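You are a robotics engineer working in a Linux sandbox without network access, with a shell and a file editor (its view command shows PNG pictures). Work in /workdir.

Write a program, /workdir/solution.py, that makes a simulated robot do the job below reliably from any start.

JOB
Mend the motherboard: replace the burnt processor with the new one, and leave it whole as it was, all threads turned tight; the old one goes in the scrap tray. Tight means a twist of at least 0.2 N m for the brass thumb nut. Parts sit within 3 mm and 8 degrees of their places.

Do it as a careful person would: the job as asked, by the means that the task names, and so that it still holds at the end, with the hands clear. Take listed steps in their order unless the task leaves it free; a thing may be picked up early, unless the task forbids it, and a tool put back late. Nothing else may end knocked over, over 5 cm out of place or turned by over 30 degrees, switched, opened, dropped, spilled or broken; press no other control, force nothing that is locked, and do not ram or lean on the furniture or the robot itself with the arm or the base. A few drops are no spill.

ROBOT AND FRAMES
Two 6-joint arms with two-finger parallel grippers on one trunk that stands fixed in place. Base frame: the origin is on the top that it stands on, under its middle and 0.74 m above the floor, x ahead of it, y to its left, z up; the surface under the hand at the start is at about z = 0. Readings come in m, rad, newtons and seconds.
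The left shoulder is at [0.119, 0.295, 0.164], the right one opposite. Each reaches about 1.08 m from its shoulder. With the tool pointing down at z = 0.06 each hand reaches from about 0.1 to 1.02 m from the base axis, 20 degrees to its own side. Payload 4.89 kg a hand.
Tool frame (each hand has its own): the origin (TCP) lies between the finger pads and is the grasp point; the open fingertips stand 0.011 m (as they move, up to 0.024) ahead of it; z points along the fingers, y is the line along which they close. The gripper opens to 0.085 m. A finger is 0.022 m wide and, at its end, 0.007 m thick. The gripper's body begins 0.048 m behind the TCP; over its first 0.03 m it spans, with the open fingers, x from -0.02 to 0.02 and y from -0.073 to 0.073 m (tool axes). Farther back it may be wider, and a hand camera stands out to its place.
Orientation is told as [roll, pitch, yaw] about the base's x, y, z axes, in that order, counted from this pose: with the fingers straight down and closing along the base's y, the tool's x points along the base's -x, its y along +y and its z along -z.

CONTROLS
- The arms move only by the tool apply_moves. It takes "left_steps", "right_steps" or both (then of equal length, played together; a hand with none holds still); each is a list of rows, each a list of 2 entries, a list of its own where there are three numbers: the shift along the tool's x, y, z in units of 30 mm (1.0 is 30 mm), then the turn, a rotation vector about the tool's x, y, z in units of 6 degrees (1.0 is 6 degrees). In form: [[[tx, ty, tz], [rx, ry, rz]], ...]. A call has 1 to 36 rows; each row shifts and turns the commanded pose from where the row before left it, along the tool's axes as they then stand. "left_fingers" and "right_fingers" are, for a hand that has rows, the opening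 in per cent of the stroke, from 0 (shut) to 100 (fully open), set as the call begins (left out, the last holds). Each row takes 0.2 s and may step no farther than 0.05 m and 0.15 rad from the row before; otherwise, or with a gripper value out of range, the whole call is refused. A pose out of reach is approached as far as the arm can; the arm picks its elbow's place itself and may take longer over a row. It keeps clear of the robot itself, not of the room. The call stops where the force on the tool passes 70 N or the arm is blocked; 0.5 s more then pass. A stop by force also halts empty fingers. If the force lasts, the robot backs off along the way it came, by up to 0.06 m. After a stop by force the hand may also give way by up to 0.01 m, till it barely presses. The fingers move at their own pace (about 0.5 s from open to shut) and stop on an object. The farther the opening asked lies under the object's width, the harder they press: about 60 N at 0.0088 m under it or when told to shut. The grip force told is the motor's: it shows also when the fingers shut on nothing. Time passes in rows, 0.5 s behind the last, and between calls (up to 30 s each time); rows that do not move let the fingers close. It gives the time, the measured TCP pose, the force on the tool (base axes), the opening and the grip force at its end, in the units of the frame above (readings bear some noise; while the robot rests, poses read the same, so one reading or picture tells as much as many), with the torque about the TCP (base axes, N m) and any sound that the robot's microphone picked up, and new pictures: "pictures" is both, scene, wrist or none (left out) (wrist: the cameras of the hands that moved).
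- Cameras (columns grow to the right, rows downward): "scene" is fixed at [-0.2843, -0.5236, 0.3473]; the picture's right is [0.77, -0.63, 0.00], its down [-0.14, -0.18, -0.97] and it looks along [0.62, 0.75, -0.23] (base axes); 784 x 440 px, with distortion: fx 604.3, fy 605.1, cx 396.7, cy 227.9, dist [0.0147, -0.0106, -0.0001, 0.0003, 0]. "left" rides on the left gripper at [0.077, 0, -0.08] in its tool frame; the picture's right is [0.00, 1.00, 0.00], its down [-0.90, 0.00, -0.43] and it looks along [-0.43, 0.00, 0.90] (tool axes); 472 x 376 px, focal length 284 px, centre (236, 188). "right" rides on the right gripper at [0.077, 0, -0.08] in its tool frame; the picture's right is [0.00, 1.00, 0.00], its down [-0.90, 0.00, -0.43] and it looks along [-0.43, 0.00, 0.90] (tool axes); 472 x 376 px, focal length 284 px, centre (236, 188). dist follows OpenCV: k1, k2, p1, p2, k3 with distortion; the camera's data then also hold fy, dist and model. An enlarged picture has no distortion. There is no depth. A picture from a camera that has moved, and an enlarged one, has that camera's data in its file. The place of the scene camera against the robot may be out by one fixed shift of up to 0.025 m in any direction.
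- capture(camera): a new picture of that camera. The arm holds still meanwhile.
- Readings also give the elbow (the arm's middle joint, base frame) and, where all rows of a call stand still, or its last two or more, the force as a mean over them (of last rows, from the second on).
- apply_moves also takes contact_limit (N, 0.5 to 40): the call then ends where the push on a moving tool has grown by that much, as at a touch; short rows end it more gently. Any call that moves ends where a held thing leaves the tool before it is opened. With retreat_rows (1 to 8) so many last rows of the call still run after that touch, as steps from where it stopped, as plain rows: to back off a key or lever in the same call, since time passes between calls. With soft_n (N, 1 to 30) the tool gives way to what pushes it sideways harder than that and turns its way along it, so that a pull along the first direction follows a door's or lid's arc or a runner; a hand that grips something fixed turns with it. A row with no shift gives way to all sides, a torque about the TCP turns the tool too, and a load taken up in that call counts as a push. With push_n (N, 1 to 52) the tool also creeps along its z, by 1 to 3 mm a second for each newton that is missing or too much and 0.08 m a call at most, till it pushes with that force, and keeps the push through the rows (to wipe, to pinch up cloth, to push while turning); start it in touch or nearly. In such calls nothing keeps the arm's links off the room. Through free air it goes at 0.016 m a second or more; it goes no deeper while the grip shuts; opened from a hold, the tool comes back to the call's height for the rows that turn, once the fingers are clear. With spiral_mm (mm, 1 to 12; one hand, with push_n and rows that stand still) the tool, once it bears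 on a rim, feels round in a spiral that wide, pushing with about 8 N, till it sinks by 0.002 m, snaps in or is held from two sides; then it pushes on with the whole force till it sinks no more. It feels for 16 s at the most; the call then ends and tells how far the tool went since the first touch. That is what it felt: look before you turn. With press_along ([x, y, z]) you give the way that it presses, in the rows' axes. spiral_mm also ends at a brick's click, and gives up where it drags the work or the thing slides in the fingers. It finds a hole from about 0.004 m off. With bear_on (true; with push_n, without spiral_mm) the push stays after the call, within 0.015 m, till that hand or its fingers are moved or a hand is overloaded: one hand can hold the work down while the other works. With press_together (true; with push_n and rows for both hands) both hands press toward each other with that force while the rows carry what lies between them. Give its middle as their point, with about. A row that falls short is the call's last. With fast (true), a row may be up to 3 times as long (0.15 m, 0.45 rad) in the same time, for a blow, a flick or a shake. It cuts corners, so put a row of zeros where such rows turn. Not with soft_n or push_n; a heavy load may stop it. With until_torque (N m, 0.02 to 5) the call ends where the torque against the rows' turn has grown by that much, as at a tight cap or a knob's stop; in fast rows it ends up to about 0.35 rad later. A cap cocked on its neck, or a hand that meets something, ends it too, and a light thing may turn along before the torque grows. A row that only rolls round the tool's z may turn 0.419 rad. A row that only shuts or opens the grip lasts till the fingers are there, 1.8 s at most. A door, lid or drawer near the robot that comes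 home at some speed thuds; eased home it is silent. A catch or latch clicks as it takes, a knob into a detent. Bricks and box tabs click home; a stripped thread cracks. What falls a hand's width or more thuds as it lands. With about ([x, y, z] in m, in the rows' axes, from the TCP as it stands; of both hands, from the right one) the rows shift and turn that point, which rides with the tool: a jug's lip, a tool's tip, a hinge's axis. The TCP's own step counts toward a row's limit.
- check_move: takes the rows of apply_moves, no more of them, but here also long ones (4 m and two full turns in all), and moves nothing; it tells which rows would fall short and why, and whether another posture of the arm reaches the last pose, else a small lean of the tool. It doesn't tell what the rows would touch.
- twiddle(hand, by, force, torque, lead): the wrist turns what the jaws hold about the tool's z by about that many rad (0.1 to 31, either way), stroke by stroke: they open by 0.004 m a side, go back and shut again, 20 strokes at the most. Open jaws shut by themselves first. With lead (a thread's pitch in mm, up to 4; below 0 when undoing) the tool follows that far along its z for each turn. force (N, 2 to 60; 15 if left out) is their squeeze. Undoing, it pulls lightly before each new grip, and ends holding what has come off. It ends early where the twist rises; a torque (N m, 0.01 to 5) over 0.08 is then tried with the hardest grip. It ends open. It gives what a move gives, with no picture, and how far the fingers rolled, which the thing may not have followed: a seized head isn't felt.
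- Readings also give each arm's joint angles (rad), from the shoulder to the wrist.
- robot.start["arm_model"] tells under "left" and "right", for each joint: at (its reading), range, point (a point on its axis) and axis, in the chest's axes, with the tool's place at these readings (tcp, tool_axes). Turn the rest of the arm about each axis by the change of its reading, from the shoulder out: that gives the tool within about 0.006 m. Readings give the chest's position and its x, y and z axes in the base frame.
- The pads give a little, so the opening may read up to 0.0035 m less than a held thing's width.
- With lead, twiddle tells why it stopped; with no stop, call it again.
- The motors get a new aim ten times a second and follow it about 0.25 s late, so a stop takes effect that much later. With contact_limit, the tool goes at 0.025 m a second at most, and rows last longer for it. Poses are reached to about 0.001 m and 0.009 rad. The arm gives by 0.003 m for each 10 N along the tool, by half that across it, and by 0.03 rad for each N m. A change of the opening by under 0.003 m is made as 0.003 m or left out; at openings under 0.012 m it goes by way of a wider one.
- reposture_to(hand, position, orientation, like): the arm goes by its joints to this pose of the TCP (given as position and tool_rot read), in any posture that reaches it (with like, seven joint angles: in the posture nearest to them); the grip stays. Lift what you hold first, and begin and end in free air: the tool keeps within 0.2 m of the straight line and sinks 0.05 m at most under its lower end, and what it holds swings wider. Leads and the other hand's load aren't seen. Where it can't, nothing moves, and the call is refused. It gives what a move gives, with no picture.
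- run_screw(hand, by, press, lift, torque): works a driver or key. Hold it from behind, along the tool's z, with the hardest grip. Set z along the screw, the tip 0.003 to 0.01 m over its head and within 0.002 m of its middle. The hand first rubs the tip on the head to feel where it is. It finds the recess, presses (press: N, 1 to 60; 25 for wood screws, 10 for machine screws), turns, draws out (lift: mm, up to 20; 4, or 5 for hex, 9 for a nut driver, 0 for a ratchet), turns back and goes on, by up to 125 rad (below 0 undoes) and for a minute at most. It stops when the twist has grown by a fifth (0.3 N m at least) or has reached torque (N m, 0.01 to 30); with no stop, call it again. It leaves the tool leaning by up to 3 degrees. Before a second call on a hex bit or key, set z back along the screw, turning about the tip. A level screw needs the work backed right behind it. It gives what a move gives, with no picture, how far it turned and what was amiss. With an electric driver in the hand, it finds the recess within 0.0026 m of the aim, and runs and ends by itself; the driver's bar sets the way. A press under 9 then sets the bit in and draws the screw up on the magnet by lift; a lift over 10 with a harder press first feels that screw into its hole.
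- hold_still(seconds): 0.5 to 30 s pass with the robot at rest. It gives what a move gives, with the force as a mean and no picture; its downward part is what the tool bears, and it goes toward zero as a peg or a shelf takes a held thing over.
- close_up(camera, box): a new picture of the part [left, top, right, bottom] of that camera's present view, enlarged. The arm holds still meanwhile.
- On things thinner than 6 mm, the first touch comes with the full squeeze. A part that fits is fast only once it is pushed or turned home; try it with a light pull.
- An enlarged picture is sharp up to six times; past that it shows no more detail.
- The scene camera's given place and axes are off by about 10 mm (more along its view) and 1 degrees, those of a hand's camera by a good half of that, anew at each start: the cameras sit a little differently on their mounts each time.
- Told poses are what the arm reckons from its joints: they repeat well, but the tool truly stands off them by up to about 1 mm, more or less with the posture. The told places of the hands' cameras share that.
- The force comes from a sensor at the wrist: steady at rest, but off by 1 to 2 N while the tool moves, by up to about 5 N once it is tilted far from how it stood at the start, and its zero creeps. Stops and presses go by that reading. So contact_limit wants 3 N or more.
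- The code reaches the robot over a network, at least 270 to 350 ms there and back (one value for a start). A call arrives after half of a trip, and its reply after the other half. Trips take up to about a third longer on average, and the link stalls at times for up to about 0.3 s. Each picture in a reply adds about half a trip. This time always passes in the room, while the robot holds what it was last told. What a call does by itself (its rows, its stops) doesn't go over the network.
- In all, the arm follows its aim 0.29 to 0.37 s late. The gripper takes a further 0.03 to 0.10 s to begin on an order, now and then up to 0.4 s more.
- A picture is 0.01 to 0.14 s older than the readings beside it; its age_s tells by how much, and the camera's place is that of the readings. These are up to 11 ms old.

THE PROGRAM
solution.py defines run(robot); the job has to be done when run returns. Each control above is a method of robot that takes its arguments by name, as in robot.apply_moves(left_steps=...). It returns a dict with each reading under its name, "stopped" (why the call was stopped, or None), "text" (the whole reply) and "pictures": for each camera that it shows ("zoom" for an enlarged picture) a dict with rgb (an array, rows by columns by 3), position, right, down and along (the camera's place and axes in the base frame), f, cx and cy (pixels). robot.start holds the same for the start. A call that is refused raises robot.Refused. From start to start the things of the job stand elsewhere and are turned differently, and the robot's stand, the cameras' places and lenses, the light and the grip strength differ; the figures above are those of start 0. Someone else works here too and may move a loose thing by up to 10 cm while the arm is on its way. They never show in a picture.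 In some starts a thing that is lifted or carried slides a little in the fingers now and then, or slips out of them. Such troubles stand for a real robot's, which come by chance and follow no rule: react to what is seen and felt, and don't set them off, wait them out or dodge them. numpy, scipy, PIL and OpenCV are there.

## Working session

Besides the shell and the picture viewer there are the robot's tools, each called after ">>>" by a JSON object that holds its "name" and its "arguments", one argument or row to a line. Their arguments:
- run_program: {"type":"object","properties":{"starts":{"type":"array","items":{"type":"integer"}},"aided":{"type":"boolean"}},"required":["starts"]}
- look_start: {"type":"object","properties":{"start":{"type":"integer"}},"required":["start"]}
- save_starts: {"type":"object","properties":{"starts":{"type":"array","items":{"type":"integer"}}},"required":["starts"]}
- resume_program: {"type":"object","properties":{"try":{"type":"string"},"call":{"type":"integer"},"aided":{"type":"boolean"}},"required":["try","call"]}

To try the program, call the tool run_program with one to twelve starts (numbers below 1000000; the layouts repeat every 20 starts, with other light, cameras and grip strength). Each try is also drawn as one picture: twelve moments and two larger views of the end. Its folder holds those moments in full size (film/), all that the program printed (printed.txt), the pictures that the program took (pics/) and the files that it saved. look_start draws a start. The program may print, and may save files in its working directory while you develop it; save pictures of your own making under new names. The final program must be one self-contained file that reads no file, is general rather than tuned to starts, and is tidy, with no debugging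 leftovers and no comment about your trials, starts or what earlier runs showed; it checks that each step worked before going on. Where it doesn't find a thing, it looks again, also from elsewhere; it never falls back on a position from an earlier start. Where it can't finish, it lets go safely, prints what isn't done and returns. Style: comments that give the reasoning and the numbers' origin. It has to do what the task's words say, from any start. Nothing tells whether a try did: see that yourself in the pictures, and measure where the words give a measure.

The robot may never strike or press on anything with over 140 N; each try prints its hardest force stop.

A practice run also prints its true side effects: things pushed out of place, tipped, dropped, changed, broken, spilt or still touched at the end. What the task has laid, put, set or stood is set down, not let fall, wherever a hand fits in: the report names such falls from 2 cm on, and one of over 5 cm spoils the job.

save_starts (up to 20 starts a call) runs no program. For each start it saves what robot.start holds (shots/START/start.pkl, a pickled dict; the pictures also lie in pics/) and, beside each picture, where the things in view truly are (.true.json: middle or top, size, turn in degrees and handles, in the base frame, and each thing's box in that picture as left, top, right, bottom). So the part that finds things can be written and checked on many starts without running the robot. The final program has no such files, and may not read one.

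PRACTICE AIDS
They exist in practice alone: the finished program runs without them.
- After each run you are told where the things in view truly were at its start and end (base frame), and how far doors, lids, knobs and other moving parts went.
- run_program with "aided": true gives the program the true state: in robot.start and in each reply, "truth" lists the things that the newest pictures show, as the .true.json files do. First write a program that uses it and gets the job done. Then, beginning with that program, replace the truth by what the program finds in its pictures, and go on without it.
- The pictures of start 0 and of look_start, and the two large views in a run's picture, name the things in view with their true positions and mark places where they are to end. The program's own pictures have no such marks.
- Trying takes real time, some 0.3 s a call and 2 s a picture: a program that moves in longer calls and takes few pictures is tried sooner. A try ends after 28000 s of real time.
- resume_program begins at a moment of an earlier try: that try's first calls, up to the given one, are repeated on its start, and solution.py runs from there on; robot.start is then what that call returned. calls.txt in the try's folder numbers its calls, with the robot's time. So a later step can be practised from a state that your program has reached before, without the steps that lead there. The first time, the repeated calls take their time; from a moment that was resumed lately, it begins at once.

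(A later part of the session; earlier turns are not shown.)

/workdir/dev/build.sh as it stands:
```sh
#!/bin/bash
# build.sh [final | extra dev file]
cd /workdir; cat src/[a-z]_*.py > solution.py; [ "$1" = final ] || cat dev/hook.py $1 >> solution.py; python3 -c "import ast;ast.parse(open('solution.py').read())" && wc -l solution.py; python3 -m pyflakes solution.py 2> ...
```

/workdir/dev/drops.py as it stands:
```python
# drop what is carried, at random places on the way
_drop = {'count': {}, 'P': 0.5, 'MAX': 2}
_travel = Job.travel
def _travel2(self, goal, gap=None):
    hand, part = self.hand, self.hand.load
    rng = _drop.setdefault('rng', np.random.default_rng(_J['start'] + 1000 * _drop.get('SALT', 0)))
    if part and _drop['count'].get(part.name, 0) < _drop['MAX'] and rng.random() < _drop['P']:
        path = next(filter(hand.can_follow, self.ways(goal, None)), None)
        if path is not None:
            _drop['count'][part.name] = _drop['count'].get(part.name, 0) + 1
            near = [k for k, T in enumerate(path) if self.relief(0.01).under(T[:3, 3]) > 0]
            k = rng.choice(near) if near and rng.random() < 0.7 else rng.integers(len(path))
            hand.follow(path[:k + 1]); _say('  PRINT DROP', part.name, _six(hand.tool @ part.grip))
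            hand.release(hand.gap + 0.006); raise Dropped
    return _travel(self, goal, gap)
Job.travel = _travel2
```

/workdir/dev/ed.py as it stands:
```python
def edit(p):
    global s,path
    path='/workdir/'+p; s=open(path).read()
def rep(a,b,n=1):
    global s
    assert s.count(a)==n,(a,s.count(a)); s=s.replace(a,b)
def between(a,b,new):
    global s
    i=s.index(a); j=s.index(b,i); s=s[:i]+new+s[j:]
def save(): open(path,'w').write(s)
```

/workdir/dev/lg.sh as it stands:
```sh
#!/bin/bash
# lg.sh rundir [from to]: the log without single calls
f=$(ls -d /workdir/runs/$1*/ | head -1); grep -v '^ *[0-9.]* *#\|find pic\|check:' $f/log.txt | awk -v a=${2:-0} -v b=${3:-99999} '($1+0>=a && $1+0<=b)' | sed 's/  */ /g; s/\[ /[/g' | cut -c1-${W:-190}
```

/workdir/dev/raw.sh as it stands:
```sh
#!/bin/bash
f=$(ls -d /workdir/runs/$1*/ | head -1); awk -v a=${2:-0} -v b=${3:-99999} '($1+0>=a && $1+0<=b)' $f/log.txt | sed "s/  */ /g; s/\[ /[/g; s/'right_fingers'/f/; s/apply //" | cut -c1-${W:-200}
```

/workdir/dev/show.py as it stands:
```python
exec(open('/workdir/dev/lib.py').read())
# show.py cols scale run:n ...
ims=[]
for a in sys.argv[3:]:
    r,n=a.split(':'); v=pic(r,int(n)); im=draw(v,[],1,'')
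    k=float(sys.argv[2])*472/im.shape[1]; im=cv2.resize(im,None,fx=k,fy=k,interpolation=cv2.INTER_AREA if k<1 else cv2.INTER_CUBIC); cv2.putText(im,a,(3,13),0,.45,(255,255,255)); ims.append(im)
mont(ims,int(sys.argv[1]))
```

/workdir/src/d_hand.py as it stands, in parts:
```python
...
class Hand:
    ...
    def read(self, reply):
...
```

```bash
cd /workdir && W=260 dev/lg.sh 020_start18 | head -60; python3 -c "
import cv2
m=cv2.imread('runs/020_start18/map.png'); cv2.imwrite('pics/m.png',cv2.resize(m,None,fx=5,fy=5,interpolation=0))"
```

```text
 0.0 /workdir/runs/020_start18 None
 0.0 bench [-0.09 -0.66 0. ] [0.68 0.64 0. ]
 0.0 PUT_ON first thumb nut
 0.0 PICK first thumb nut
 0.0 LOCATE first thumb nut
 0.0 PRINT Looking for the first thumb nut.
1274.9 SUSPECTS pic 4 [[95, 1, 0]] T [211 229 8] y70.0 t0 [688 -623 13] y66.0 t111
1304.2 INSPECT first thumb nut False at [95. 1. -0.] pic 32 best mid [124.7 -12.9 6.6] tilt 97 col 0.48 met 0.39 t 6 T [211 229 8] y70.0 t0 [688 -623 13] y66.0 t111
1332.8 INSPECT first thumb nut False at [169. -116. 30.] pic 44 best mid [153.9 -129.6 19.1] tilt 92 col 0.24 met 0.56 t 6 T [211 229 8] y70.0 t0 [688 -623 13] y66.0 t111
1344.5 SUSPECTS pic 48 [] T [211 229 8] y70.0 t0 [688 -623 13] y66.0 t111
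1351.8 SUSPECTS pic 52 [] T [211 229 8] y70.0 t0 [688 -623 13] y66.0 t111
1360.8 SUSPECTS pic 56 [[268, -331, 0]] T [211 229 8] y70.0 t0 [688 -623 13] y66.0 t111
1379.2 INSPECT first thumb nut False at [268. -331. 0.] pic 68 best mid [264.7 -325.1 4.7] tilt 76 col 0.61 met 0.36 t 6 T [211 229 8] y70.0 t0 [688 -623 13] y66.0 t111
1393.7 SUSPECTS pic 72 [] T [211 229 8] y70.0 t0 [688 -623 13] y66.0 t111
1406.9 SUSPECTS pic 77 [[267, -336, 0], [299, -335, 25]] T [211 229 8] y70.0 t0 [688 -623 13] y66.0 t111
1427.1 INSPECT first thumb nut False at [299. -335. 25.] pic 89 best mid [264.6 -326.6 2.2] tilt 81 col 0.62 met 0.42 t 6 T [211 229 8] y70.0 t0 [688 -623 13] y66.0 t111
1448.0 SUSPECTS pic 96 [] T [211 229 8] y70.0 t0 [688 -623 13] y66.0 t111
1461.2 SUSPECTS pic 101 [[264, -345, 0], [278, -344, 25]] T [211 229 8] y70.0 t0 [688 -623 13] y66.0 t111
1467.9 SUSPECTS pic 105 [[674, -618, 25]] T [211 229 8] y70.0 t0 [688 -623 13] y66.0 t111
1467.9 INSPECT first thumb nut False at [674. -618. 25.] pic 89 best mid [264.6 -326.6 2.2] tilt 81 col 0.62 met 0.42 t 6 T [211 229 8] y70.0 t0 [688 -623 13] y66.0 t111
1477.1 SUSPECTS pic 109 [[255, -320, 0], [127, -13, 0]] T [211 229 8] y70.0 t0 [688 -623 13] y66.0 t111
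1497.2 INSPECT first thumb nut False at [255. -320. 0.] pic 121 best mid [265.5 -326.3 4.8] tilt 90 col 0.57 met 0.37 t 6 T [211 229 8] y70.0 t0 [688 -623 13] y66.0 t111
1527.9 INSPECT first thumb nut False at [127. -13. -0.] pic 133 best mid [127.4 -14.3 4. ] tilt 74 col 0.34 met 0.41 t 6 T [211 229 8] y70.0 t0 [688 -623 13] y66.0 t111
1556.3 INSPECT first thumb nut False at [169. -116. 30.] pic 145 best mid [154. -129.6 18.4] tilt 92 col 0.33 met 0.57 t 6 T [211 229 8] y70.0 t0 [688 -623 13] y66.0 t111
1571.1 SUSPECTS pic 149 [[249, -317, 25]] T [211 229 8] y70.0 t0 [688 -623 13] y66.0 t111
1578.3 SUSPECTS pic 153 [] T [211 229 8] y70.0 t0 [688 -623 13] y66.0 t111
1586.9 SUSPECTS pic 157 [[264, -318, 0], [260, -333, 0]] T [211 229 8] y70.0 t0 [688 -623 13] y66.0 t111
1596.8 SUSPECTS pic 161 [] T [211 229 8] y70.0 t0 [688 -623 13] y66.0 t111
1609.2 SUSPECTS pic 166 [] T [211 229 8] y70.0 t0 [688 -623 13] y66.0 t111
1609.2 PRINT no way to [250. 300. 250.][0. 0. 0.]
1622.2 SUSPECTS pic 183 [[653, -610, 25], [258, -340, 0], [245, -343, 0]] T [211 229 8] y70.0 t0 [688 -623 13] y66.0 t111
1622.2 INSPECT first thumb nut False at [653. -610. 25.] pic 145 best mid [154. -129.6 18.4] tilt 92 col 0.33 met 0.57 t 6 T [211 229 8] y70.0 t0 [688 -623 13] y66.0 t111
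1642.2 INSPECT first thumb nut False at [258. -340. -0.] pic 195 best mid [263.2 -328.3 -0.4] tilt 68 col 0.67 met 0.31 t 6 T [211 229 8] y70.0 t0 [688 -623 13] y66.0 t111
1654.7 SUSPECTS pic 199 [[692, -623, 0]] T [211 229 8] y70.0 t0 [688 -623 13] y66.0 t111
1654.7 INSPECT first thumb nut False at [692. -623. 0.] pic 195 best mid [263.2 -328.3 -0.4] tilt 68 col 0.67 met 0.31 t 6 T [211 229 8] y70.0 t0 [688 -623 13] y66.0 t111
1654.7 PRINT cannot find the first thumb nut
1654.7 WITHDRAW 
```

View /workdir/pics/m.png

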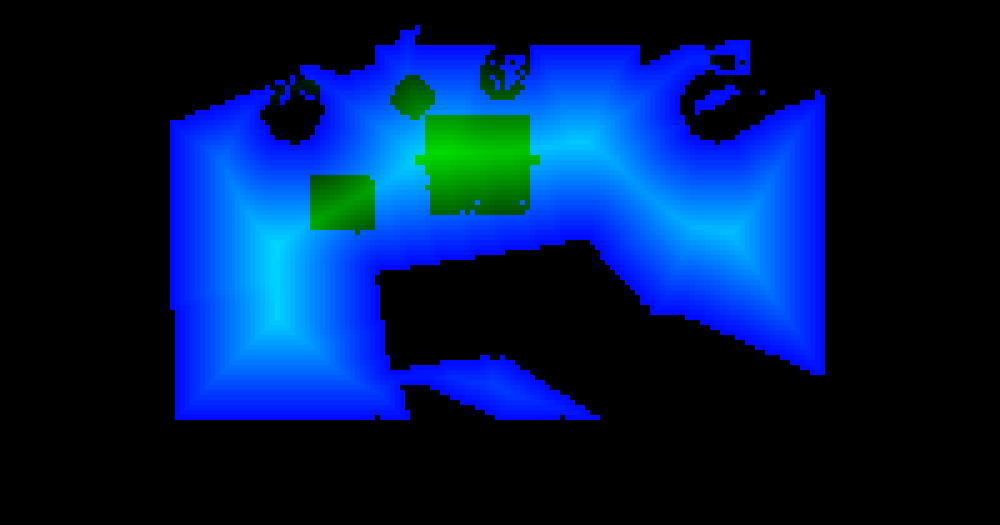

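```bash
cd /workdir && python3 dev/show.py 3 1.3 020_start18:105 020_start18:183 020_start18:199 && ls runs/020_start18/film | head -20
```

```text
00_0s.png
01_66s.png
02_103s.png
03_169s.png
04_269s.png
05_378s.png
06_593s.png
07_773s.png
08_951s.png
09_1177s.png
10_1386s.png
11_1660s.png
```

View /workdir/pics/m.png

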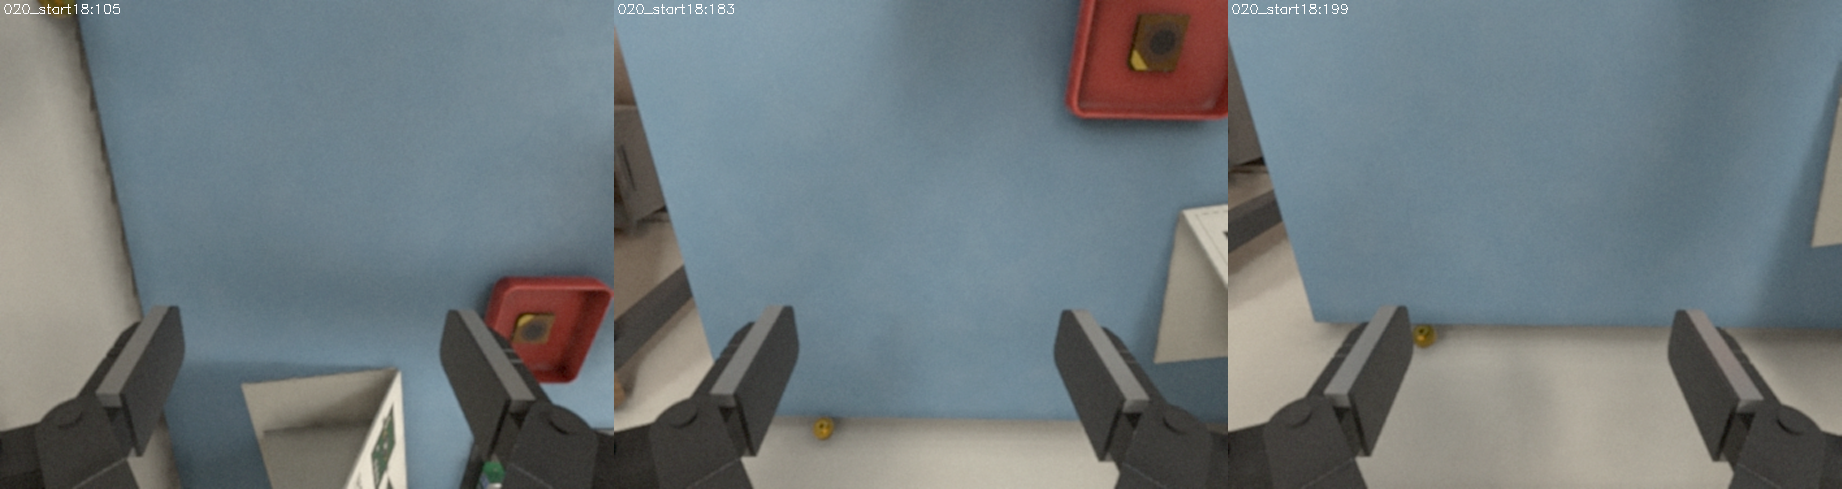

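View /workdir/runs/020_start18/film.png

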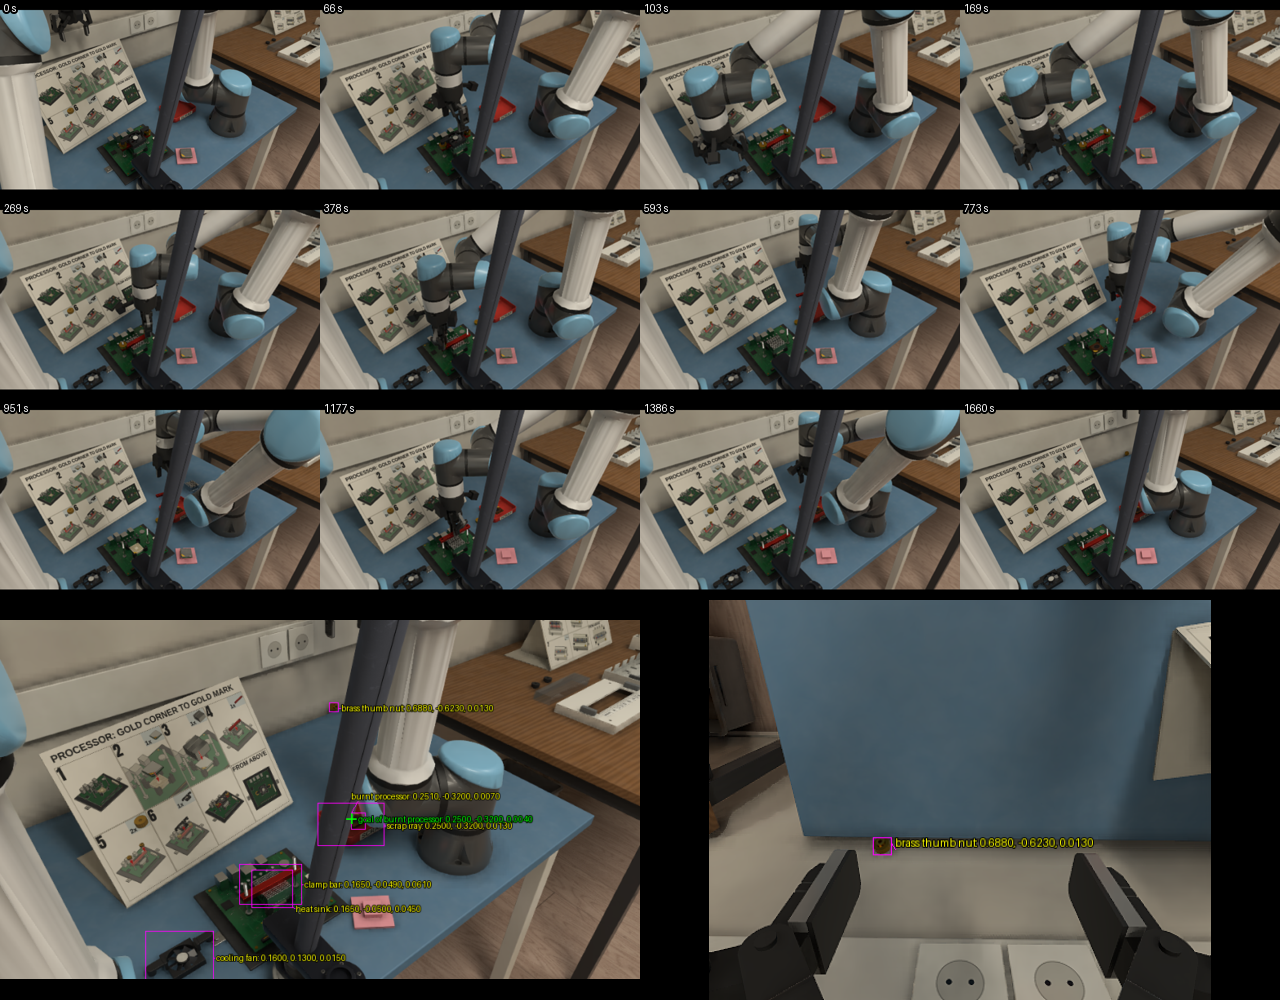

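```bash
cd /workdir && python3 - <<'E'
exec(open('dev/ed.py').read())
edit('dev/drops.py')
rep("'P': 0.5, 'MAX': 2}","'P': 0.35, 'MAX': 1}")
rep("np.random.default_rng(_J['start'] + 1000 * _drop.get('SALT', 0))","np.random.default_rng(int(abs(self.eye.mount_error[0, 3]) * 1e5) + 1000 * _drop.get('SALT', 0))")
save()
E
dev/build.sh dev/drops.py
```

```text
2028 solution.py
```

>>> {"name": "run_program", "arguments": {
  "starts": [19,35,36,37,21,22],
  "aided": true
}}

```text
start 19: the program ran to its end; ended at 1284 s after 550 calls; force stops 0; side effects: none; picture: runs/021_start19/film.png
truly, at the start (base frame, m): new processor middle [0.046, -0.147, 0.019], turned -115.0 degrees; heat sink middle [0.165, 0.05, 0.044], turned -90.0 degrees; clamp bar middle [0.165, 0.05, 0.06], turned -90.0 degrees; brass thumb nut middle [0.165, 0.1, 0.073], turned -90.0 degrees; brass thumb nut middle [0.165, 0.0, 0.073], turned -90.0 degrees; cooling fan middle [0.165, 0.05, 0.083], turned -90.0 degrees; scrap tray inside top [0.25, -0.22, 0.004], turned -90.0 degrees; cooler leaflet middle [0.499, 0.067, 0.133], turned -77.0 degrees
truly, at the end (base frame, m): new processor middle [0.046, -0.147, 0.019], turned -115.0 degrees; heat sink middle [0.165, 0.05, 0.044], turned -90.0 degrees; clamp bar middle [0.165, 0.05, 0.06], turned -90.0 degrees; brass thumb nut middle [0.165, 0.1, 0.073], turned -90.0 degrees; brass thumb nut middle [0.165, 0.0, 0.073], turned -90.0 degrees; cooling fan middle [0.175, 0.147, 0.03], turned -70.0 degrees; scrap tray inside top [0.25, -0.22, 0.004], turned -90.0 degrees; cooler leaflet middle [0.499, 0.067, 0.133], turned -77.0 degrees
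78 The fan has slipped out of the fingers.
80 Looking for the fan.
1280 Stopped: cannot find the fan. Not done: the fan taken off; the first thumb nut taken off; the second thumb nut

start 35: the program ran to its end; ended at 1677 s after 977 calls; force stops 0; side effects: none; picture: runs/021_start35/film.png
truly, at the start (base frame, m): new processor middle [0.119, -0.067, 0.019], turned -64.0 degrees; heat sink middle [0.165, 0.15, 0.044], turned -90.0 degrees; clamp bar middle [0.165, 0.15, 0.06], turned -90.0 degrees; brass thumb nut middle [0.165, 0.2, 0.073], turned -90.0 degrees; brass thumb nut middle [0.165, 0.1, 0.073], turned -90.0 degrees; cooling fan middle [0.165, 0.15, 0.083], turned -90.0 degrees; scrap tray inside top [0.25, -0.12, 0.004], turned -90.0 degrees; cooler leaflet middle [0.497, 0.076, 0.133], turned -106.0 degrees; scrap tray middle [0.25, -0.12, 0.013], turned -90.0 degrees
truly, at the end (base frame, m): heat sink middle [0.165, 0.15, 0.045], turned -90.0 degrees; clamp bar middle [0.165, 0.151, 0.061], turned -89.0 degrees; brass thumb nut middle [0.165, 0.2, 0.074], turned -95.0 degrees; brass thumb nut middle [0.165, 0.1, 0.073], turned 160.0 degrees; cooling fan middle [0.289, -0.26, 0.015], turned -103.0 degrees; burnt processor middle [0.25, -0.12, 0.007], turned 179.0 degrees; scrap tray inside top [0.25, -0.12, 0.004], turned -90.0 degrees; pink pad middle [0.119, -0.067, 0.008], turned -64.0 degrees; cooler leaflet middle [0.497, 0.076, 0.133], turned -106.0 degrees
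77 The fan has slipped out of the fingers.
78 Looking for the fan.
193 Looking for the fan.
285 Looking for the fan.
389 Looking for the fan.
491 Looking for the fan.
657 Looking for the fan.
1410 The second thumb nut has slipped out of the fingers.
1412 Looking for the second thumb nut.
1673 Stopped: the second thumb nut does not run down its thread. Not done: the second thumb nut screwed on; the thu

start 36: the program ran to its end; ended at 1407 s after 719 calls; force stops 0; side effects: none; picture: runs/021_start36/film.png
truly, at the start (base frame, m): new processor middle [0.04, -0.11, 0.019], turned -118.0 degrees; heat sink middle [0.165, 0.1, 0.044], turned -90.0 degrees; clamp bar middle [0.165, 0.1, 0.06], turned -90.0 degrees; brass thumb nut middle [0.165, 0.15, 0.073], turned -90.0 degrees; brass thumb nut middle [0.165, 0.05, 0.073], turned -90.0 degrees; cooling fan middle [0.165, 0.1, 0.083], turned -90.0 degrees; scrap tray inside top [0.25, -0.17, 0.004], turned -90.0 degrees; cooler leaflet middle [0.488, 0.101, 0.133], turned -102.0 degrees; scrap tray middle [0.25, -0.17, 0.013], turned -90.0 degrees
truly, at the end (base frame, m): new processor middle [0.48, -0.26, 0.003], turned 84.0 degrees; heat sink middle [0.33, -0.339, 0.013], turned -90.0 degrees; clamp bar middle [0.371, -0.219, 0.005], turned -90.0 degrees; brass thumb nut middle [0.3, 0.29, 0.008], turned 52.0 degrees; brass thumb nut middle [0.16, -0.06, 0.008], turned 81.0 degrees; cooling fan middle [0.19, 0.271, 0.015], turned -135.0 degrees; burnt processor middle [0.249, -0.17, 0.007], turned -180.0 degrees; scrap tray inside top [0.25, -0.17, 0.004], turned -90.0 degrees; scrap tray middle [0.25, -0.17, 0.013], turned -90.0 degrees; cooler leaflet middle [0.488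, 0.101, 0.133], turned -102.0 degrees
200 The first thumb nut has slipped out of the fingers.
201 Looking for the first thumb nut.
503 The second thumb nut has slipped out of the fingers.
505 Looking for the second thumb nut.
762 The burnt processor has slipped out of the fingers.
770 Looking for the burnt processor.
869 The new processor has slipped out of the fingers.
870 Looking for the new processor.
917 Looking for the new processor.
965 Looking for the new processor.
1018 Looking for the new processor.
1084 Looking for the new processor.
1137 Looking for the new processor.
1188 Looking for the new processor.
1243 Looking for the new processor.
1297 Looking for the new processor.
1353 Looking for the new processor.
1403 Stopped: cannot grip the new processor. Not done: the new processor put on; the heat sink put on; the clamp ba

start 37: the program ran to its end; ended at 1093 s after 584 calls; force stops 0; side effects: none; picture: runs/021_start37/film.png
truly, at the start (base frame, m): new processor middle [0.104, 0.0, 0.019], turned -71.0 degrees; heat sink middle [0.165, 0.15, 0.044], turned -90.0 degrees; clamp bar middle [0.165, 0.15, 0.06], turned -90.0 degrees; brass thumb nut middle [0.165, 0.2, 0.073], turned -90.0 degrees; brass thumb nut middle [0.165, 0.1, 0.073], turned -90.0 degrees; cooling fan middle [0.165, 0.15, 0.083], turned -90.0 degrees; scrap tray inside top [0.25, -0.12, 0.004], turned -90.0 degrees; cooler leaflet middle [0.496, 0.034, 0.133], turned -95.0 degrees; scrap tray middle [0.25, -0.12, 0.013], turned -90.0 degrees; pink pad middle [0.104, 0.0, 0.008], turned -71.0 degrees
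truly, at the end (base frame, m): new processor middle [0.104, 0.0, 0.019], turned -71.0 degrees; heat sink middle [0.41, -0.31, 0.013], turned -90.0 degrees; clamp bar middle [0.29, -0.26, 0.005], turned -91.0 degrees; brass thumb nut middle [0.21, 0.31, 0.008], turned -67.0 degrees; brass thumb nut middle [0.2, -0.001, 0.008], turned 74.0 degrees; cooling fan middle [0.13, -0.12, 0.015], turned -90.0 degrees; burnt processor middle [0.177, 0.149, 0.032], turned -63.0 degrees; scrap tray inside top [0.25, -0.12, 0.004], turned -90.0 degrees; pink pad middle [0.104, 0.0, 0.008], turned -71.0 degrees; cooler leaflet middle [0.496, 0.034, 0.133], turned -95.0 degrees; scrap tray middle [0.25, -0.12, 0.013], turned -90.0 degrees
77 The fan has slipped out of the fingers.
79 Looking for the fan.
448 The second thumb nut has slipped out of the fingers.
449 Looking for the second thumb nut.
610 The burnt processor has slipped out of the fingers.
617 Looking for the burnt processor.
669 Looking for the burnt processor.
716 Looking for the burnt processor.
761 Looking for the burnt processor.
811 Looking for the burnt processor.
862 Looking for the burnt processor.
907 Looking for the burnt processor.
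953 Looking for the burnt processor.
998 Looking for the burnt processor.
1044 Looking for the burnt processor.
1089 Stopped: cannot grip the burnt processor. Not done: the burnt processor laid in the scrap tray; the new proces

start 21: the program ran to its end; ended at 1834 s after 961 calls; force stops 0; side effects: none; picture: runs/021_start21/film.png
truly, at the start (base frame, m): new processor middle [0.089, -0.095, 0.019], turned -108.0 degrees; heat sink middle [0.165, 0.05, 0.044], turned -90.0 degrees; clamp bar middle [0.165, 0.05, 0.06], turned -90.0 degrees; brass thumb nut middle [0.165, 0.1, 0.073], turned -90.0 degrees; brass thumb nut middle [0.165, 0.0, 0.073], turned -90.0 degrees; cooling fan middle [0.165, 0.05, 0.083], turned -90.0 degrees; scrap tray inside top [0.25, -0.22, 0.004], turned -90.0 degrees; cooler leaflet middle [0.421, 0.094, 0.133], turned -97.0 degrees
truly, at the end (base frame, m): heat sink middle [0.165, 0.05, 0.044], turned -90.0 degrees; clamp bar middle [0.166, 0.051, 0.06], turned -90.0 degrees; brass thumb nut middle [0.165, 0.1, 0.073], turned -115.0 degrees; brass thumb nut middle [0.165, 0.0, 0.073], turned 94.0 degrees; cooling fan middle [0.165, 0.05, 0.083], turned -90.0 degrees; burnt processor middle [0.251, -0.225, 0.007], turned -179.0 degrees; scrap tray inside top [0.251, -0.224, 0.004], turned -88.0 degrees; scrap tray middle [0.251, -0.224, 0.013], turned -88.0 degrees; pink pad middle [0.089, -0.096, 0.008], turned -107.0 degrees; cooler leaflet middle [0.421, 0.094, 0.133], turned -97.0 degrees
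188 The first thumb nut has slipped out of the fingers.
190 Looking for the first thumb nut.
355 The second thumb nut has slipped out of the fingers.
356 Looking for the second thumb nut.
382 Looking for the second thumb nut.
455 Looking for the second thumb nut.
514 Looking for the second thumb nut.
679 The burnt processor has slipped out of the fingers.
686 Looking for the burnt processor.
749 Looking for the burnt processor.
867 Looking for the new processor.
1004 The heat sink has slipped out of the fingers.
1005 Looking for the heat sink.
1085 Looking for the heat sink.
1672 The fan has slipped out of the fingers.
1674 Looking for the fan.
1734 Looking for the fan.
1830 The motherboard is mended.

start 22: the program ran to its end; ended at 1065 s after 709 calls; force stops 0; side effects: none; picture: runs/021_start22/film.png
truly, at the start (base frame, m): new processor middle [0.029, -0.203, 0.019], turned -59.0 degrees; heat sink middle [0.165, -0.05, 0.044], turned -90.0 degrees; clamp bar middle [0.165, -0.05, 0.06], turned -90.0 degrees; brass thumb nut middle [0.165, 0.0, 0.073], turned -90.0 degrees; brass thumb nut middle [0.165, -0.1, 0.073], turned -90.0 degrees; cooling fan middle [0.165, -0.05, 0.083], turned -90.0 degrees; burnt processor middle [0.165, -0.05, 0.029], turned -90.0 degrees; scrap tray inside top [0.238, -0.237, 0.004], turned 80.0 degrees; cooler leaflet middle [0.497, -0.058, 0.133], turned -110.0 degrees
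truly, at the end (base frame, m): 
466 The new processor has slipped out of the fingers.
467 Looking for the new processor.
516 Looking for the new processor.
661 Looking for the new processor.
714 The new processor has slipped out of the fingers.
716 Looking for the new processor.
876 Looking for the clamp bar.
935 The clamp bar has slipped out of the fingers.
937 Looking for the clamp bar.
1019 Looking for the clamp bar.
1021 Stopped: cannot find the clamp bar. Not done: the clamp bar put on; the first thumb nut screwed on; the second
```

```bash
cd /workdir; W=250 dev/lg.sh 021_start22 | grep -v 'LOCATE\|PICK\|FREE_PL' | sed -n '1,200p' | awk '$1>440 || NR<8'
```

```text
 0.0 /workdir/runs/021_start22 None
 0.0 SURVEY 
 14.5 CALIBRATE 
 52.9 CAL [0.8 -0.3 3.3][-0.2 0.8 0.5] [165.2 -49.6 0. ][0. 0. 0.]
 52.9 TAKE_OFF fan
 61.5 SIGHT fan True [165.1 -49.6 67.9][-0. 0. 0.1] T [165 -50 83] y-90.0 t0
 69.5 GRIP fan [165.3 -49.7 67.9][-0. 0. 0.1] in tool [0.6 -0.2 21.6] T [165 -50 83] y-90.0 t0
 442.8 SIGHT new processor True [29.3 -202.6 15.9][0. 0. 31.1] T [29 -203 19] y-59.0 t0
 458.5 GRIP new processor [29.7 -202.8 15.6][0.1 0. 30.9] in tool [-1. -0.3 19.9] T [30 -203 19] y-59.0 t0
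 460.8 OFFER new processor
 464.7 PRINT DROP new processor [119.6 -101.6 81.7][0.2 -0.2 10.4]
 466.1 PRINT The new processor has slipped out of the fingers.
 467.6 PRINT Looking for the new processor.
 475.5 SUSPECTS pic 304 [[118, -82, 0], [165, -49, 25], [121, -48, 25]] T [116 -89 25] y-73.0 t9
 497.7 INSPECT new processor True at [118. -82. 0.] pic 316 best mid [116.1 -89.2 24.5] tilt 8 col 0.77 met 0.84 t 4 took mid [116. -89. 24.] tilt 8 T [116 -89 25] y-73.0 t9
 497.7 SET_RIGHT new processor
 497.7 DRAG_OUT new processor
 516.0 PRINT Looking for the new processor.
 519.7 SUSPECTS pic 326 [[165, -49, 25], [121, -46, 25], [121, -97, 0]] T [76 -99 13] y-90.0 t32
 542.3 INSPECT new processor False at [165. -49. 25.] pic 338 best mid [165.4 -49.9 23.6] tilt 0 col 0.55 met 0.71 t 5 T [76 -99 13] y-90.0 t32
 569.3 INSPECT new processor False at [121. -46. 25.] pic 350 best mid [153.9 -48.5 39.5] tilt 54 col 0.68 met 0.55 t 5 T [76 -99 13] y-90.0 t32
 596.0 INSPECT new processor False at [121. -97. -0.] pic 362 best mid [116.7 -95.1 8.2] tilt 149 col 0.21 met 0.57 t 5 T [76 -99 13] y-90.0 t32
 624.3 INSPECT new processor True at [87. -95. 22.] pic 375 best mid [76.9 -98.6 12.7] tilt 32 col 0.82 met 0.85 t 5 took mid [77. -99. 13.] tilt 32 T [76 -99 13] y-90.0 t32
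 624.3 SET_RIGHT new processor
 644.1 PLACE [340. -370. 0.][-0. -0. -0.2]
 644.1 SET_DOWN new processor
 661.5 PRINT Looking for the new processor.
 667.3 SUSPECTS pic 404 [[340, -370, 0]] T [340 -370 3] y-90.0 t0
 688.2 INSPECT new processor True at [340. -370. -0.] pic 416 best mid [340.4 -370.1 2.4] tilt 0 col 1.00 met 0.94 t 5 took mid [340. -370. 3.] tilt 0 T [340 -370 3] y-90.0 t0
 709.5 GRIP new processor [340.6 -369.8 -0.2][-0.1 -0. -0.3] in tool [-0.1 0. 23.8] T [340 -370 3] y-90.0 t0
 711.9 OFFER new processor
 714.7 PRINT The new processor has slipped out of the fingers.
 716.3 PRINT Looking for the new processor.
 720.1 SUSPECTS pic 432 [[318, -338, 0]] T [317 -338 3] y-91.0 t0
 738.7 INSPECT new processor True at [318. -338. 0.] pic 444 best mid [317.4 -337.8 2.5] tilt 0 col 1.00 met 0.93 t 5 took mid [317. -338. 3.] tilt 0 T [317 -338 3] y-91.0 t0
 757.1 GRIP new processor [317.8 -337.7 -0.2][-0.1 -0. -0.8] in tool [-0.6 0.1 23.5] T [318 -338 3] y-91.0 t0
 759.5 OFFER new processor
 766.9 HELD new processor change [0.1 -0.3 -0.3][-0.1 0. 0. ] middle [163.9 -50.9 48.3][0.1 0.2 0.1] T [164 -51 48] y-90.0 t0
 775.8 HELD new processor change [0.2 0. 0.1][0.1 0. 0. ] middle [165.8 -49.3 30.5][0.1 -0.2 -0.4] T [165 -50 31] y-90.0 t0
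 794.3 HELD new processor change [-0.2 0.2 0.3][-0.1 0. 0.1] middle [165.3 -49.5 28.7][0. 0.1 1.2] T [165 -50 29] y-89.0 t0
 807.4 MISFIT new processor 0.16 [-0.1 -0.1 -0.1][-0.1 -0.1 1.2] T [165 -50 29] y-89.0 t0
 807.4 PUT_ON heat sink
 815.7 SIGHT heat sink True [170. 259.7 0.2][0. 0. 45.5] T [170 260 13] y-45.0 t0
 823.5 GRIP heat sink [170.3 260.1 0.3][-0. 0. 45.5] in tool [0. -0.2 33.4] T [170 260 13] y-45.0 t0
 825.9 OFFER heat sink
 836.0 HELD heat sink change [-0.1 -0.1 -0.1][0.1 -0.1 0. ] middle [164.6 -49.1 65.3][-0.4 -0.1 0.2] T [164 -49 65] y-90.0 t0
 845.3 HELD heat sink change [0.1 0.2 0.2][0.4 0. -0. ] middle [165.2 -49.6 45. ][0.2 0.2 0.1] T [165 -50 45] y-90.0 t0
 858.3 MISFIT heat sink 0.36 [-0.1 -0.2 0.1][0.1 -0.4 0.1] T [165 -50 45] y-90.0 t0
 858.3 PUT_ON clamp bar
 865.7 SIGHT clamp bar True [370.1 240.7 0.1][0. 0. -0.7] T [370 241 5] y-91.0 t0
 876.2 PRINT Looking for the clamp bar.
 881.0 SUSPECTS pic 529 [[424, 276, 0], [409, 282, 25], [364, 214, 0]] T [424 276 5] y-89.0 t0
 906.6 INSPECT clamp bar True at [424. 276. -0.] pic 541 best mid [424.2 276.4 4.9] tilt 0 col 0.96 met 0.89 t 8 took mid [424. 276. 5.] tilt 0 T [424 276 5] y-89.0 t0
 925.5 GRIP clamp bar [424.3 275.8 0.1][0.1 0. 0.9] in tool [0.7 -0.1 27.9] T [424 276 5] y-89.0 t0
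 927.8 OFFER clamp bar
 933.9 PRINT DROP clamp bar [226.7 58.7 59.4][0.3 -0.1 0.4]
 935.7 PRINT The clamp bar has slipped out of the fingers.
 937.3 PRINT Looking for the clamp bar.
 940.9 SUSPECTS pic 557 [[233, 58, 0], [233, 3, 0], [230, 39, 0]] T [234 54 21] y-97.0 t88
 964.7 INSPECT clamp bar True at [233. 58. -0.] pic 569 best mid [233.8 53.9 20.5] tilt 91 col 0.94 met 0.83 t 8 took mid [234. 54. 20.] tilt 91 T [234 54 21] y-97.0 t88
 964.7 SET_RIGHT clamp bar
 986.9 PLACE [366.9 243.9 59. ][86.3 30.3 30.3]
 986.9 SET_DOWN clamp bar
 995.2 PRINT no way to [359.7 231.8 82.7][79.5 27.9 -121.5]
 995.2 PLACE [354.3 -367.5 59. ][81. -46.6 -46.6]
 995.2 SET_DOWN clamp bar
1019.0 PRINT Looking for the clamp bar.
1021.7 PRINT no way to [350. -350. 250.][0. 0. 90.]
1021.7 PRINT no way to [250. -150. 250.][0. 0. 90.]
1021.7 PRINT no way to [100. -100. 250.][0. 0. 90.]
1021.7 PRINT no way to [300. 0. 250.][0. 0. 90.]
1021.7 PRINT no way to [150. 50. 250.][0. 0. 90.]
1021.7 PRINT no way to [350. 150. 250.][0. 0. 90.]
1021.7 PRINT no way to [200. 200. 250.][0. 0. 90.]
1021.7 PRINT Stopped: cannot find the clamp bar. Not done: the clamp bar put on; the first thumb nut screwed on; the second thumb nut screwed on; the thumb nuts turned tight; the fan pushed on; the scrap tray checked.
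1021.7 WITHDRAW 
```

View /workdir/runs/021_start22/film.png

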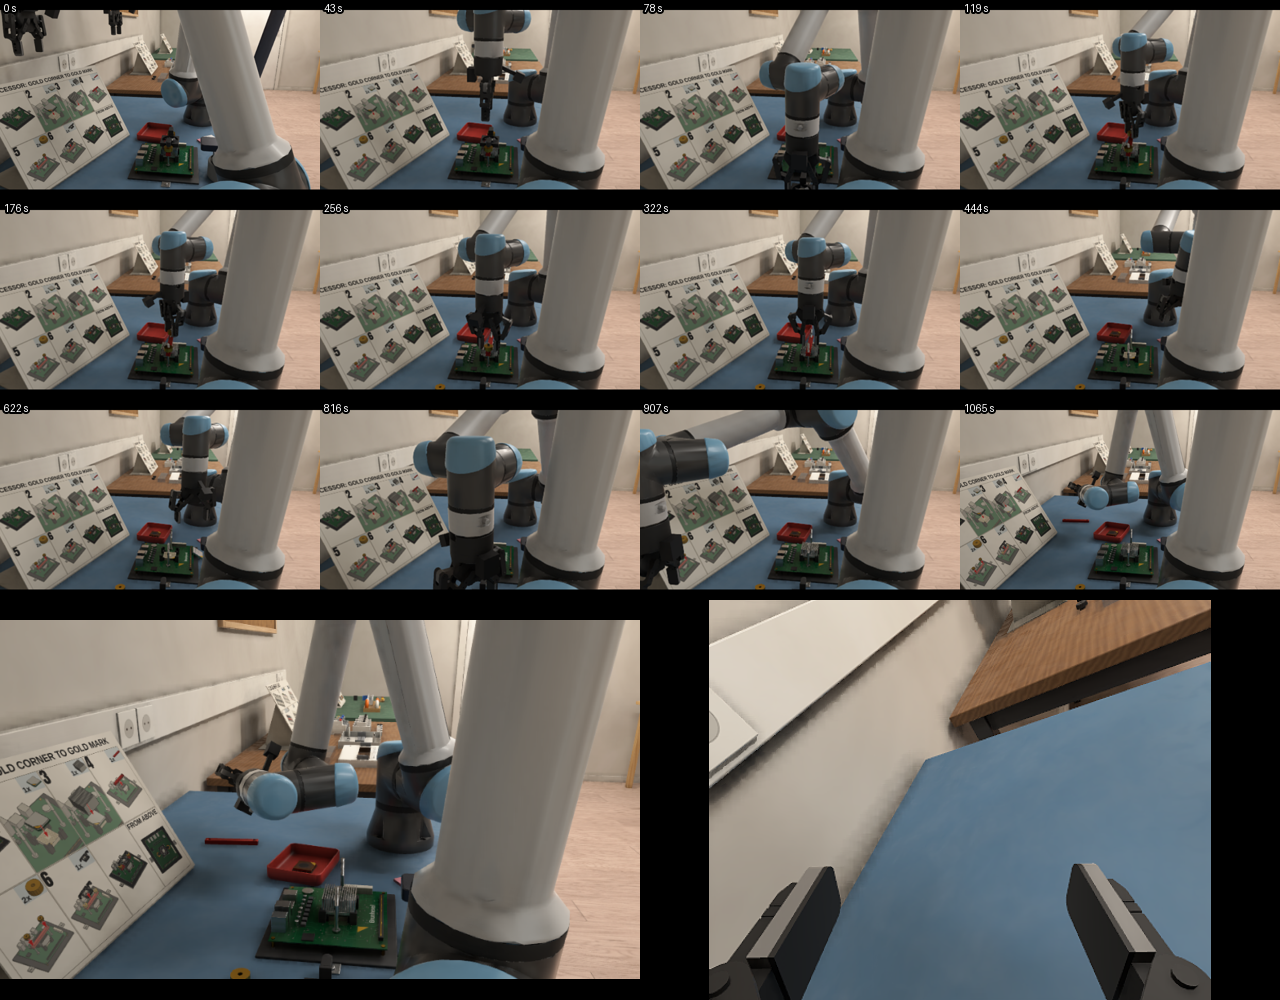

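```bash
cd /workdir && W=260 dev/raw.sh 021_start22 964 1070 | awk '/check:/{c++; if(c>6) next} !/check:/{c=0} {print}' | head -90
```

```text
 964.7 #568 35 {f: 100.0} [232.8 58.4 115.3] [0.1 -0.1 179.9] F [-0.8, -0.8, -0.4] Mz -0.01 gap 84.7 0.0 
 964.7 #569 close_up [0, 12, 453, 373] 
 964.7 INSPECT clamp bar True at [233. 58. -0.] pic 569 best mid [233.8 53.9 20.5] tilt 91 col 0.94 met 0.83 t 8 took mid [234. 54. 20.] tilt 91 T [234 54 21] y-97.0 t88
 964.7 SET_RIGHT clamp bar
 980.0 #572 21 {f: 25.9} [232.5 50.6 69.3] [-1.3 -10.1 83.7] F [-1.2, -1.0, 0.4] Mz -0.03 gap 21.7 0.1 
 981.4 #573 2 [233.4 52.3 60. ] [-1.3 -10.1 83.7] F [-0.6, -1.4, -0.1] Mz 0.0 gap 21.7 0.1 
 983.8 #574 7 {'contact_limit': 5} [233.4 51.1 34.1] [-0.7 -9.9 83.6] F [-1.1, -0.9, -0.1] Mz -0.02 gap 21.7 0.0 
 985.1 #575 1 {f: 0.0} [233.4 51.1 34.1] [-0.7 -9.9 83.7] F [-1.3, -0.4, 0.2] Mz -0.02 gap 10.1 54.3 
 986.9 #576 4 [233.4 51. 46.3] [-0.7 -9.9 83.7] F [-0.9, -1.1, -1.8] Mz -0.02 gap 10.1 53.1 
 986.9 FREE_PLACE clamp bar
 986.9 check: right hand would fall short: row 3, 4, 5 (row 3: the arm is stretched; short by 0.005 m and 0.017 rad; no clear posture reaches th
 986.9 PLACE [366.9 243.9 59. ][86.3 30.3 30.3]
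 986.9 SET_DOWN clamp bar
 995.2 #580 36 [349.1 221.7 81.4] [0.1 61.8 -149.7] F [-0.2, -1.0, 1.4] Mz 0.07 gap 10.1 53.8 >> the right forearm leant on something, up to 38 N / hardest press of base, trunk or arm so far: 37 N / stops so far: 1 / stopped in row 34 (right hand): the arm was
 995.2 PRINT no way to [359.7 231.8 82.7][79.5 27.9 -121.5]
 995.2 FREE_PLACE clamp bar
 995.2 check: right hand would fall short: row 2, 3, 4, 5, 6, 7, 8, 9, 10, 11, 12, 13, 14, 15 (row 2: the arm would meet the other arm; short by
 995.2 check: right hand would fall short: row 2, 3, 4, 5, 6, 7, 8, 9, 10 (row 2: the arm would meet the other arm; short by 0.006 m and 0.14 ra
 995.2 check: right hand would fall short: row 3, 4, 5, 6, 7, 8, 9, 10, 11, 12, 13, 14 (row 3: the arm would meet the other arm; short by 0.023 
 995.2 check: right hand would fall short: row 3, 4, 5, 6, 7, 8, 9, 10, 11, 12 (row 3: the arm would meet the other arm; short by 0.028 m and 0.
 995.2 check: right hand would fall short: row 2, 3, 4, 5, 6, 7, 8, 9, 10 (row 2: the arm would meet the other arm; short by 0.013 m and 0.14 ra
 995.2 PLACE [354.3 -367.5 59. ][81. -46.6 -46.6]
 995.2 SET_DOWN clamp bar
1005.8 #588 36 [232.4 -133. 407.8] [-0.5 64.6 158.4] F [0.8, 2.8, 0.4] Mz -0.39 gap 10.1 53.8 >> the right forearm leant on something, up to 13 N / hardest press of base, trunk or arm so far: 37 N / stops so far: 1
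1012.9 #589 31 [341.4 -359.6 83.3] [0.8 66.5 120.8] F [1.0, 2.7, 0.2] Mz -0.29 gap 10.1 53.5 >> hardest press of base, trunk or arm so far: 37 N / stops so far: 1
1015.9 #590 12 {'contact_limit': 5} [343.4 -358.7 67.5] [0.7 66.5 120.7] F [0.2, 2.7, 0.5] Mz -0.17 gap 10.1 54.0 >> hardest press of base, trunk or arm so far: 37 N / stops so far: 1 / stopped in row 11 (right hand): the force on the tool changed by as much a
1017.2 #591 1 {f: 26.0} [343.4 -358.7 67.5] [0.7 66.5 120.7] F [0.2, 2.6, 0.0] Mz -0.2 gap 22.4 0.1 >> hardest press of base, trunk or arm so far: 37 N / stops so far: 1
1019.0 #592 4 [343.4 -358.7 92.5] [0.7 66.5 120.7] F [1.3, 2.6, -0.7] Mz -0.34 gap 22.8 0.0 >> hardest press of base, trunk or arm so far: 37 N / stops so far: 1
1019.0 LOCATE clamp bar
1019.0 PRINT Looking for the clamp bar.
1021.7 #595 22 {f: 100.0} [398.2 -355.4 75.3] [-69.5 67.7 47.5] F [188.3, 2.4, -24.0] Mz -9.9 gap 80.4 0.0 >> hardest press of base, trunk or arm so far: 37 N / stops so far: 2 / stopped in row 2 (right hand): the arm was blocked (arm near the robot's body); t
1021.7 PRINT no way to [350. -350. 250.][0. 0. 90.]
1021.7 check: right hand would fall short: row 1, 2, 3, 4 (row 1: the arm would meet the robot's body; short by 0.153 m and 0.105 rad; another p
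1021.7 check: right hand would fall short: row 2, 3, 4, 5, 6, 7 (row 2: the arm would meet the robot's body; short by 0.019 m and 0.035 rad; ano
1021.7 check: right hand would fall short: row 2, 3, 4, 5, 6, 7, 8, 9 (row 2: the arm would meet the robot's body; short by 0.019 m and 0.035 ra
1021.7 check: right hand would fall short: row 1, 2, 9 (row 1: the arm would meet the robot's body; short by 0.019 m and 0.035 rad; another post
1021.7 check: right hand would fall short: row 2, 3, 4, 5 (row 2: the arm would meet the robot's body; short by 0.019 m and 0.035 rad; another p
1021.7 check: right hand would fall short: row 2 (row 2: the arm would meet the robot's body; short by 0.034 m and 0.087 rad; another posture of
1021.7 PRINT no way to [250. -150. 250.][0. 0. 90.]
1021.7 check: right hand would fall short: row 2, 3, 4, 5 (row 2: the arm would meet the robot's body; short by 0.019 m and 0.035 rad; another p
1021.7 check: right hand would fall short: row 2, 3, 4, 5, 6, 9, 10, 11, 12 (row 2: the arm would meet the robot's body; short by 0.019 m and 0.
1021.7 check: right hand would fall short: row 2, 9, 10, 11, 12 (row 2: the arm would meet the robot's body; short by 0.034 m and 0.087 rad; ano
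1021.7 check: right hand would fall short: row 2 (row 2: the arm would meet the robot's body; short by 0.034 m and 0.087 rad; another posture of
1021.7 check: right hand would fall short: row 1, 2, 3, 4, 5 (row 1: the arm would meet the robot's body; short by 0.046 m and 0.035 rad; anothe
1021.7 check: right hand would fall short: row 1, 2, 3, 4, 5, 6, 7, 8 (row 1: the arm would meet the robot's body; short by 0.046 m and 0.035 ra
1021.7 PRINT no way to [100. -100. 250.][0. 0. 90.]
1021.7 check: right hand would fall short: row 2, 3 (row 2: the arm would meet the robot's body; short by 0.019 m and 0.035 rad; another posture
1021.7 check: right hand would fall short: row 2 (row 2: the arm would meet the robot's body; short by 0.019 m and 0.035 rad; another posture of
1021.7 check: right hand would fall short: row 2, 3, 8, 9 (row 2: the arm would meet the robot's body; short by 0.019 m and 0.035 rad; another p
1021.7 check: right hand would fall short: row 1 (row 1: the arm would meet the robot's body; short by 0.019 m and 0.035 rad; another posture of
1021.7 check: right hand would fall short: row 1, 2 (row 1: the arm would meet the robot's body; short by 0.019 m and 0.035 rad; another posture
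1021.7 check: right hand would fall short: row 2, 3, 4 (row 2: the arm would meet the robot's body; short by 0.139 m and 0.035 rad; another post
1021.7 PRINT no way to [300. 0. 250.][0. 0. 90.]
1021.7 check: right hand would fall short: row 2, 3, 4, 5 (row 2: the arm would meet the robot's body; short by 0.019 m and 0.035 rad; another p
1021.7 check: right hand would fall short: row 2, 3, 4, 5, 6, 7, 8, 10 (row 2: the arm would meet the robot's body; short by 0.019 m and 0.035 r
1021.7 check: right hand would fall short: row 2, 10 (row 2: the arm would meet the robot's body; short by 0.034 m and 0.087 rad; another postur
1021.7 check: right hand would fall short: row 2 (row 2: the arm would meet the robot's body; short by 0.034 m and 0.087 rad; another posture of
1021.7 check: right hand would fall short: row 1, 2, 3, 4, 5, 6 (row 1: the arm would meet the robot's body; short by 0.046 m and 0.035 rad; ano
1021.7 check: right hand would fall short: row 1, 2, 3, 4, 5, 6 (row 1: the arm would meet the robot's body; short by 0.093 m and 0.035 rad; ano
1021.7 PRINT no way to [150. 50. 250.][0. 0. 90.]
1021.7 check: right hand would fall short: row 2, 3 (row 2: the arm would meet the robot's body; short by 0.019 m and 0.035 rad; another posture
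1021.7 check: right hand would fall short: row 2, 8, 9 (row 2: the arm would meet the robot's body; short by 0.034 m and 0.087 rad; another post
1021.7 check: right hand would fall short: row 2 (row 2: the arm would meet the robot's body; short by 0.034 m and 0.087 rad; another posture of
1021.7 check: right hand would fall short: row 2, 3, 4 (row 2: the arm would meet the robot's body; short by 0.139 m and 0.035 rad; another post
1021.7 check: right hand would fall short: row 2, 3, 4 (row 2: the arm would meet the robot's body; short by 0.139 m and 0.035 rad; another post
1021.7 check: right hand would fall short: row 2, 3, 4, 5 (row 2: the arm would meet the robot's body; short by 0.139 m and 0.035 rad; another p
1021.7 PRINT no way to [350. 150. 250.][0. 0. 90.]
1021.7 check: right hand would fall short: row 2 (row 2: the arm would meet the robot's body; short by 0.019 m and 0.035 rad; another posture of
1021.7 check: right hand would fall short: row 2, 7, 8, 9 (row 2: the arm would meet the robot's body; short by 0.019 m and 0.035 rad; another p
1021.7 check: right hand would fall short: row 1, 2, 7, 8, 9 (row 1: the arm would meet the robot's body; short by 0.019 m and 0.035 rad; anothe
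1021.7 check: right hand would fall short: row 2, 3 (row 2: the arm would meet the robot's body; short by 0.019 m and 0.035 rad; another posture
1021.7 check: right hand would fall short: row 2, 3, 4 (row 2: the arm would meet the robot's body; short by 0.093 m and 0.035 rad; another post
1021.7 check: right hand would fall short: row 2, 3, 4 (row 2: the arm would meet the robot's body; short by 0.093 m and 0.035 rad; another post
1021.7 PRINT no way to [200. 200. 250.][0. 0. 90.]
1021.7 check: right hand would fall short: row 1 (row 1: the arm would meet the robot's body; short by 0.087 m and 0.035 rad; another posture of
1021.7 check: right hand would fall short: row 1 (row 1: the arm would meet the robot's body; short by 0.087 m and 0.035 rad; another posture of
1021.7 check: right hand would fall short: row 1 (row 1: the arm would meet the robot's body; short by 0.087 m and 0.035 rad; another posture of
1021.7 check: right hand would fall short: row 1 (row 1: the arm would meet the robot's body; short by 0.087 m and 0.035 rad; another posture of
1021.7 check: right hand would fall short: row 1 (row 1: the arm would meet the robot's body; short by 0.087 m and 0.035 rad; another posture of
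1021.7 check: right hand would fall short: row 1 (row 1: the arm would meet the robot's body; short by 0.087 m and 0.035 rad; another posture of
1021.7 PRINT Stopped: cannot find the clamp bar. Not done: the clamp bar put on; the first thumb nut screwed on; the second thumb nut screwed on; the thumb nuts turned tight; the fan pushed on; the scrap tray checked.
1021.7 WITHDRAW 
1062.7 #708 4 [398.8 -373.7 135. ] [-70.5 58.5 41.8] F [2.3, 2.4, -5.2] Mz -0.39 gap 80.4 0.0 >> right hand out of reach, approached as far as the arm can: row 3 (row 3: the arm would meet the robot's body; short by 0.031 m and 0.035 rad) / the right forearm l
1064.5 #709 6 {f: 100.0} [399.7 -375.4 138.5] [-71.1 58.2 40.9] F [2.6, 2.8, -9.8] Mz -0.36 gap 84.7 0.0 >> right hand out of reach, approached as far as the arm can: row 1 (row 1: the arm would meet the robot's body; short by 0.034 m and 0.0 rad) / hardest pr
```

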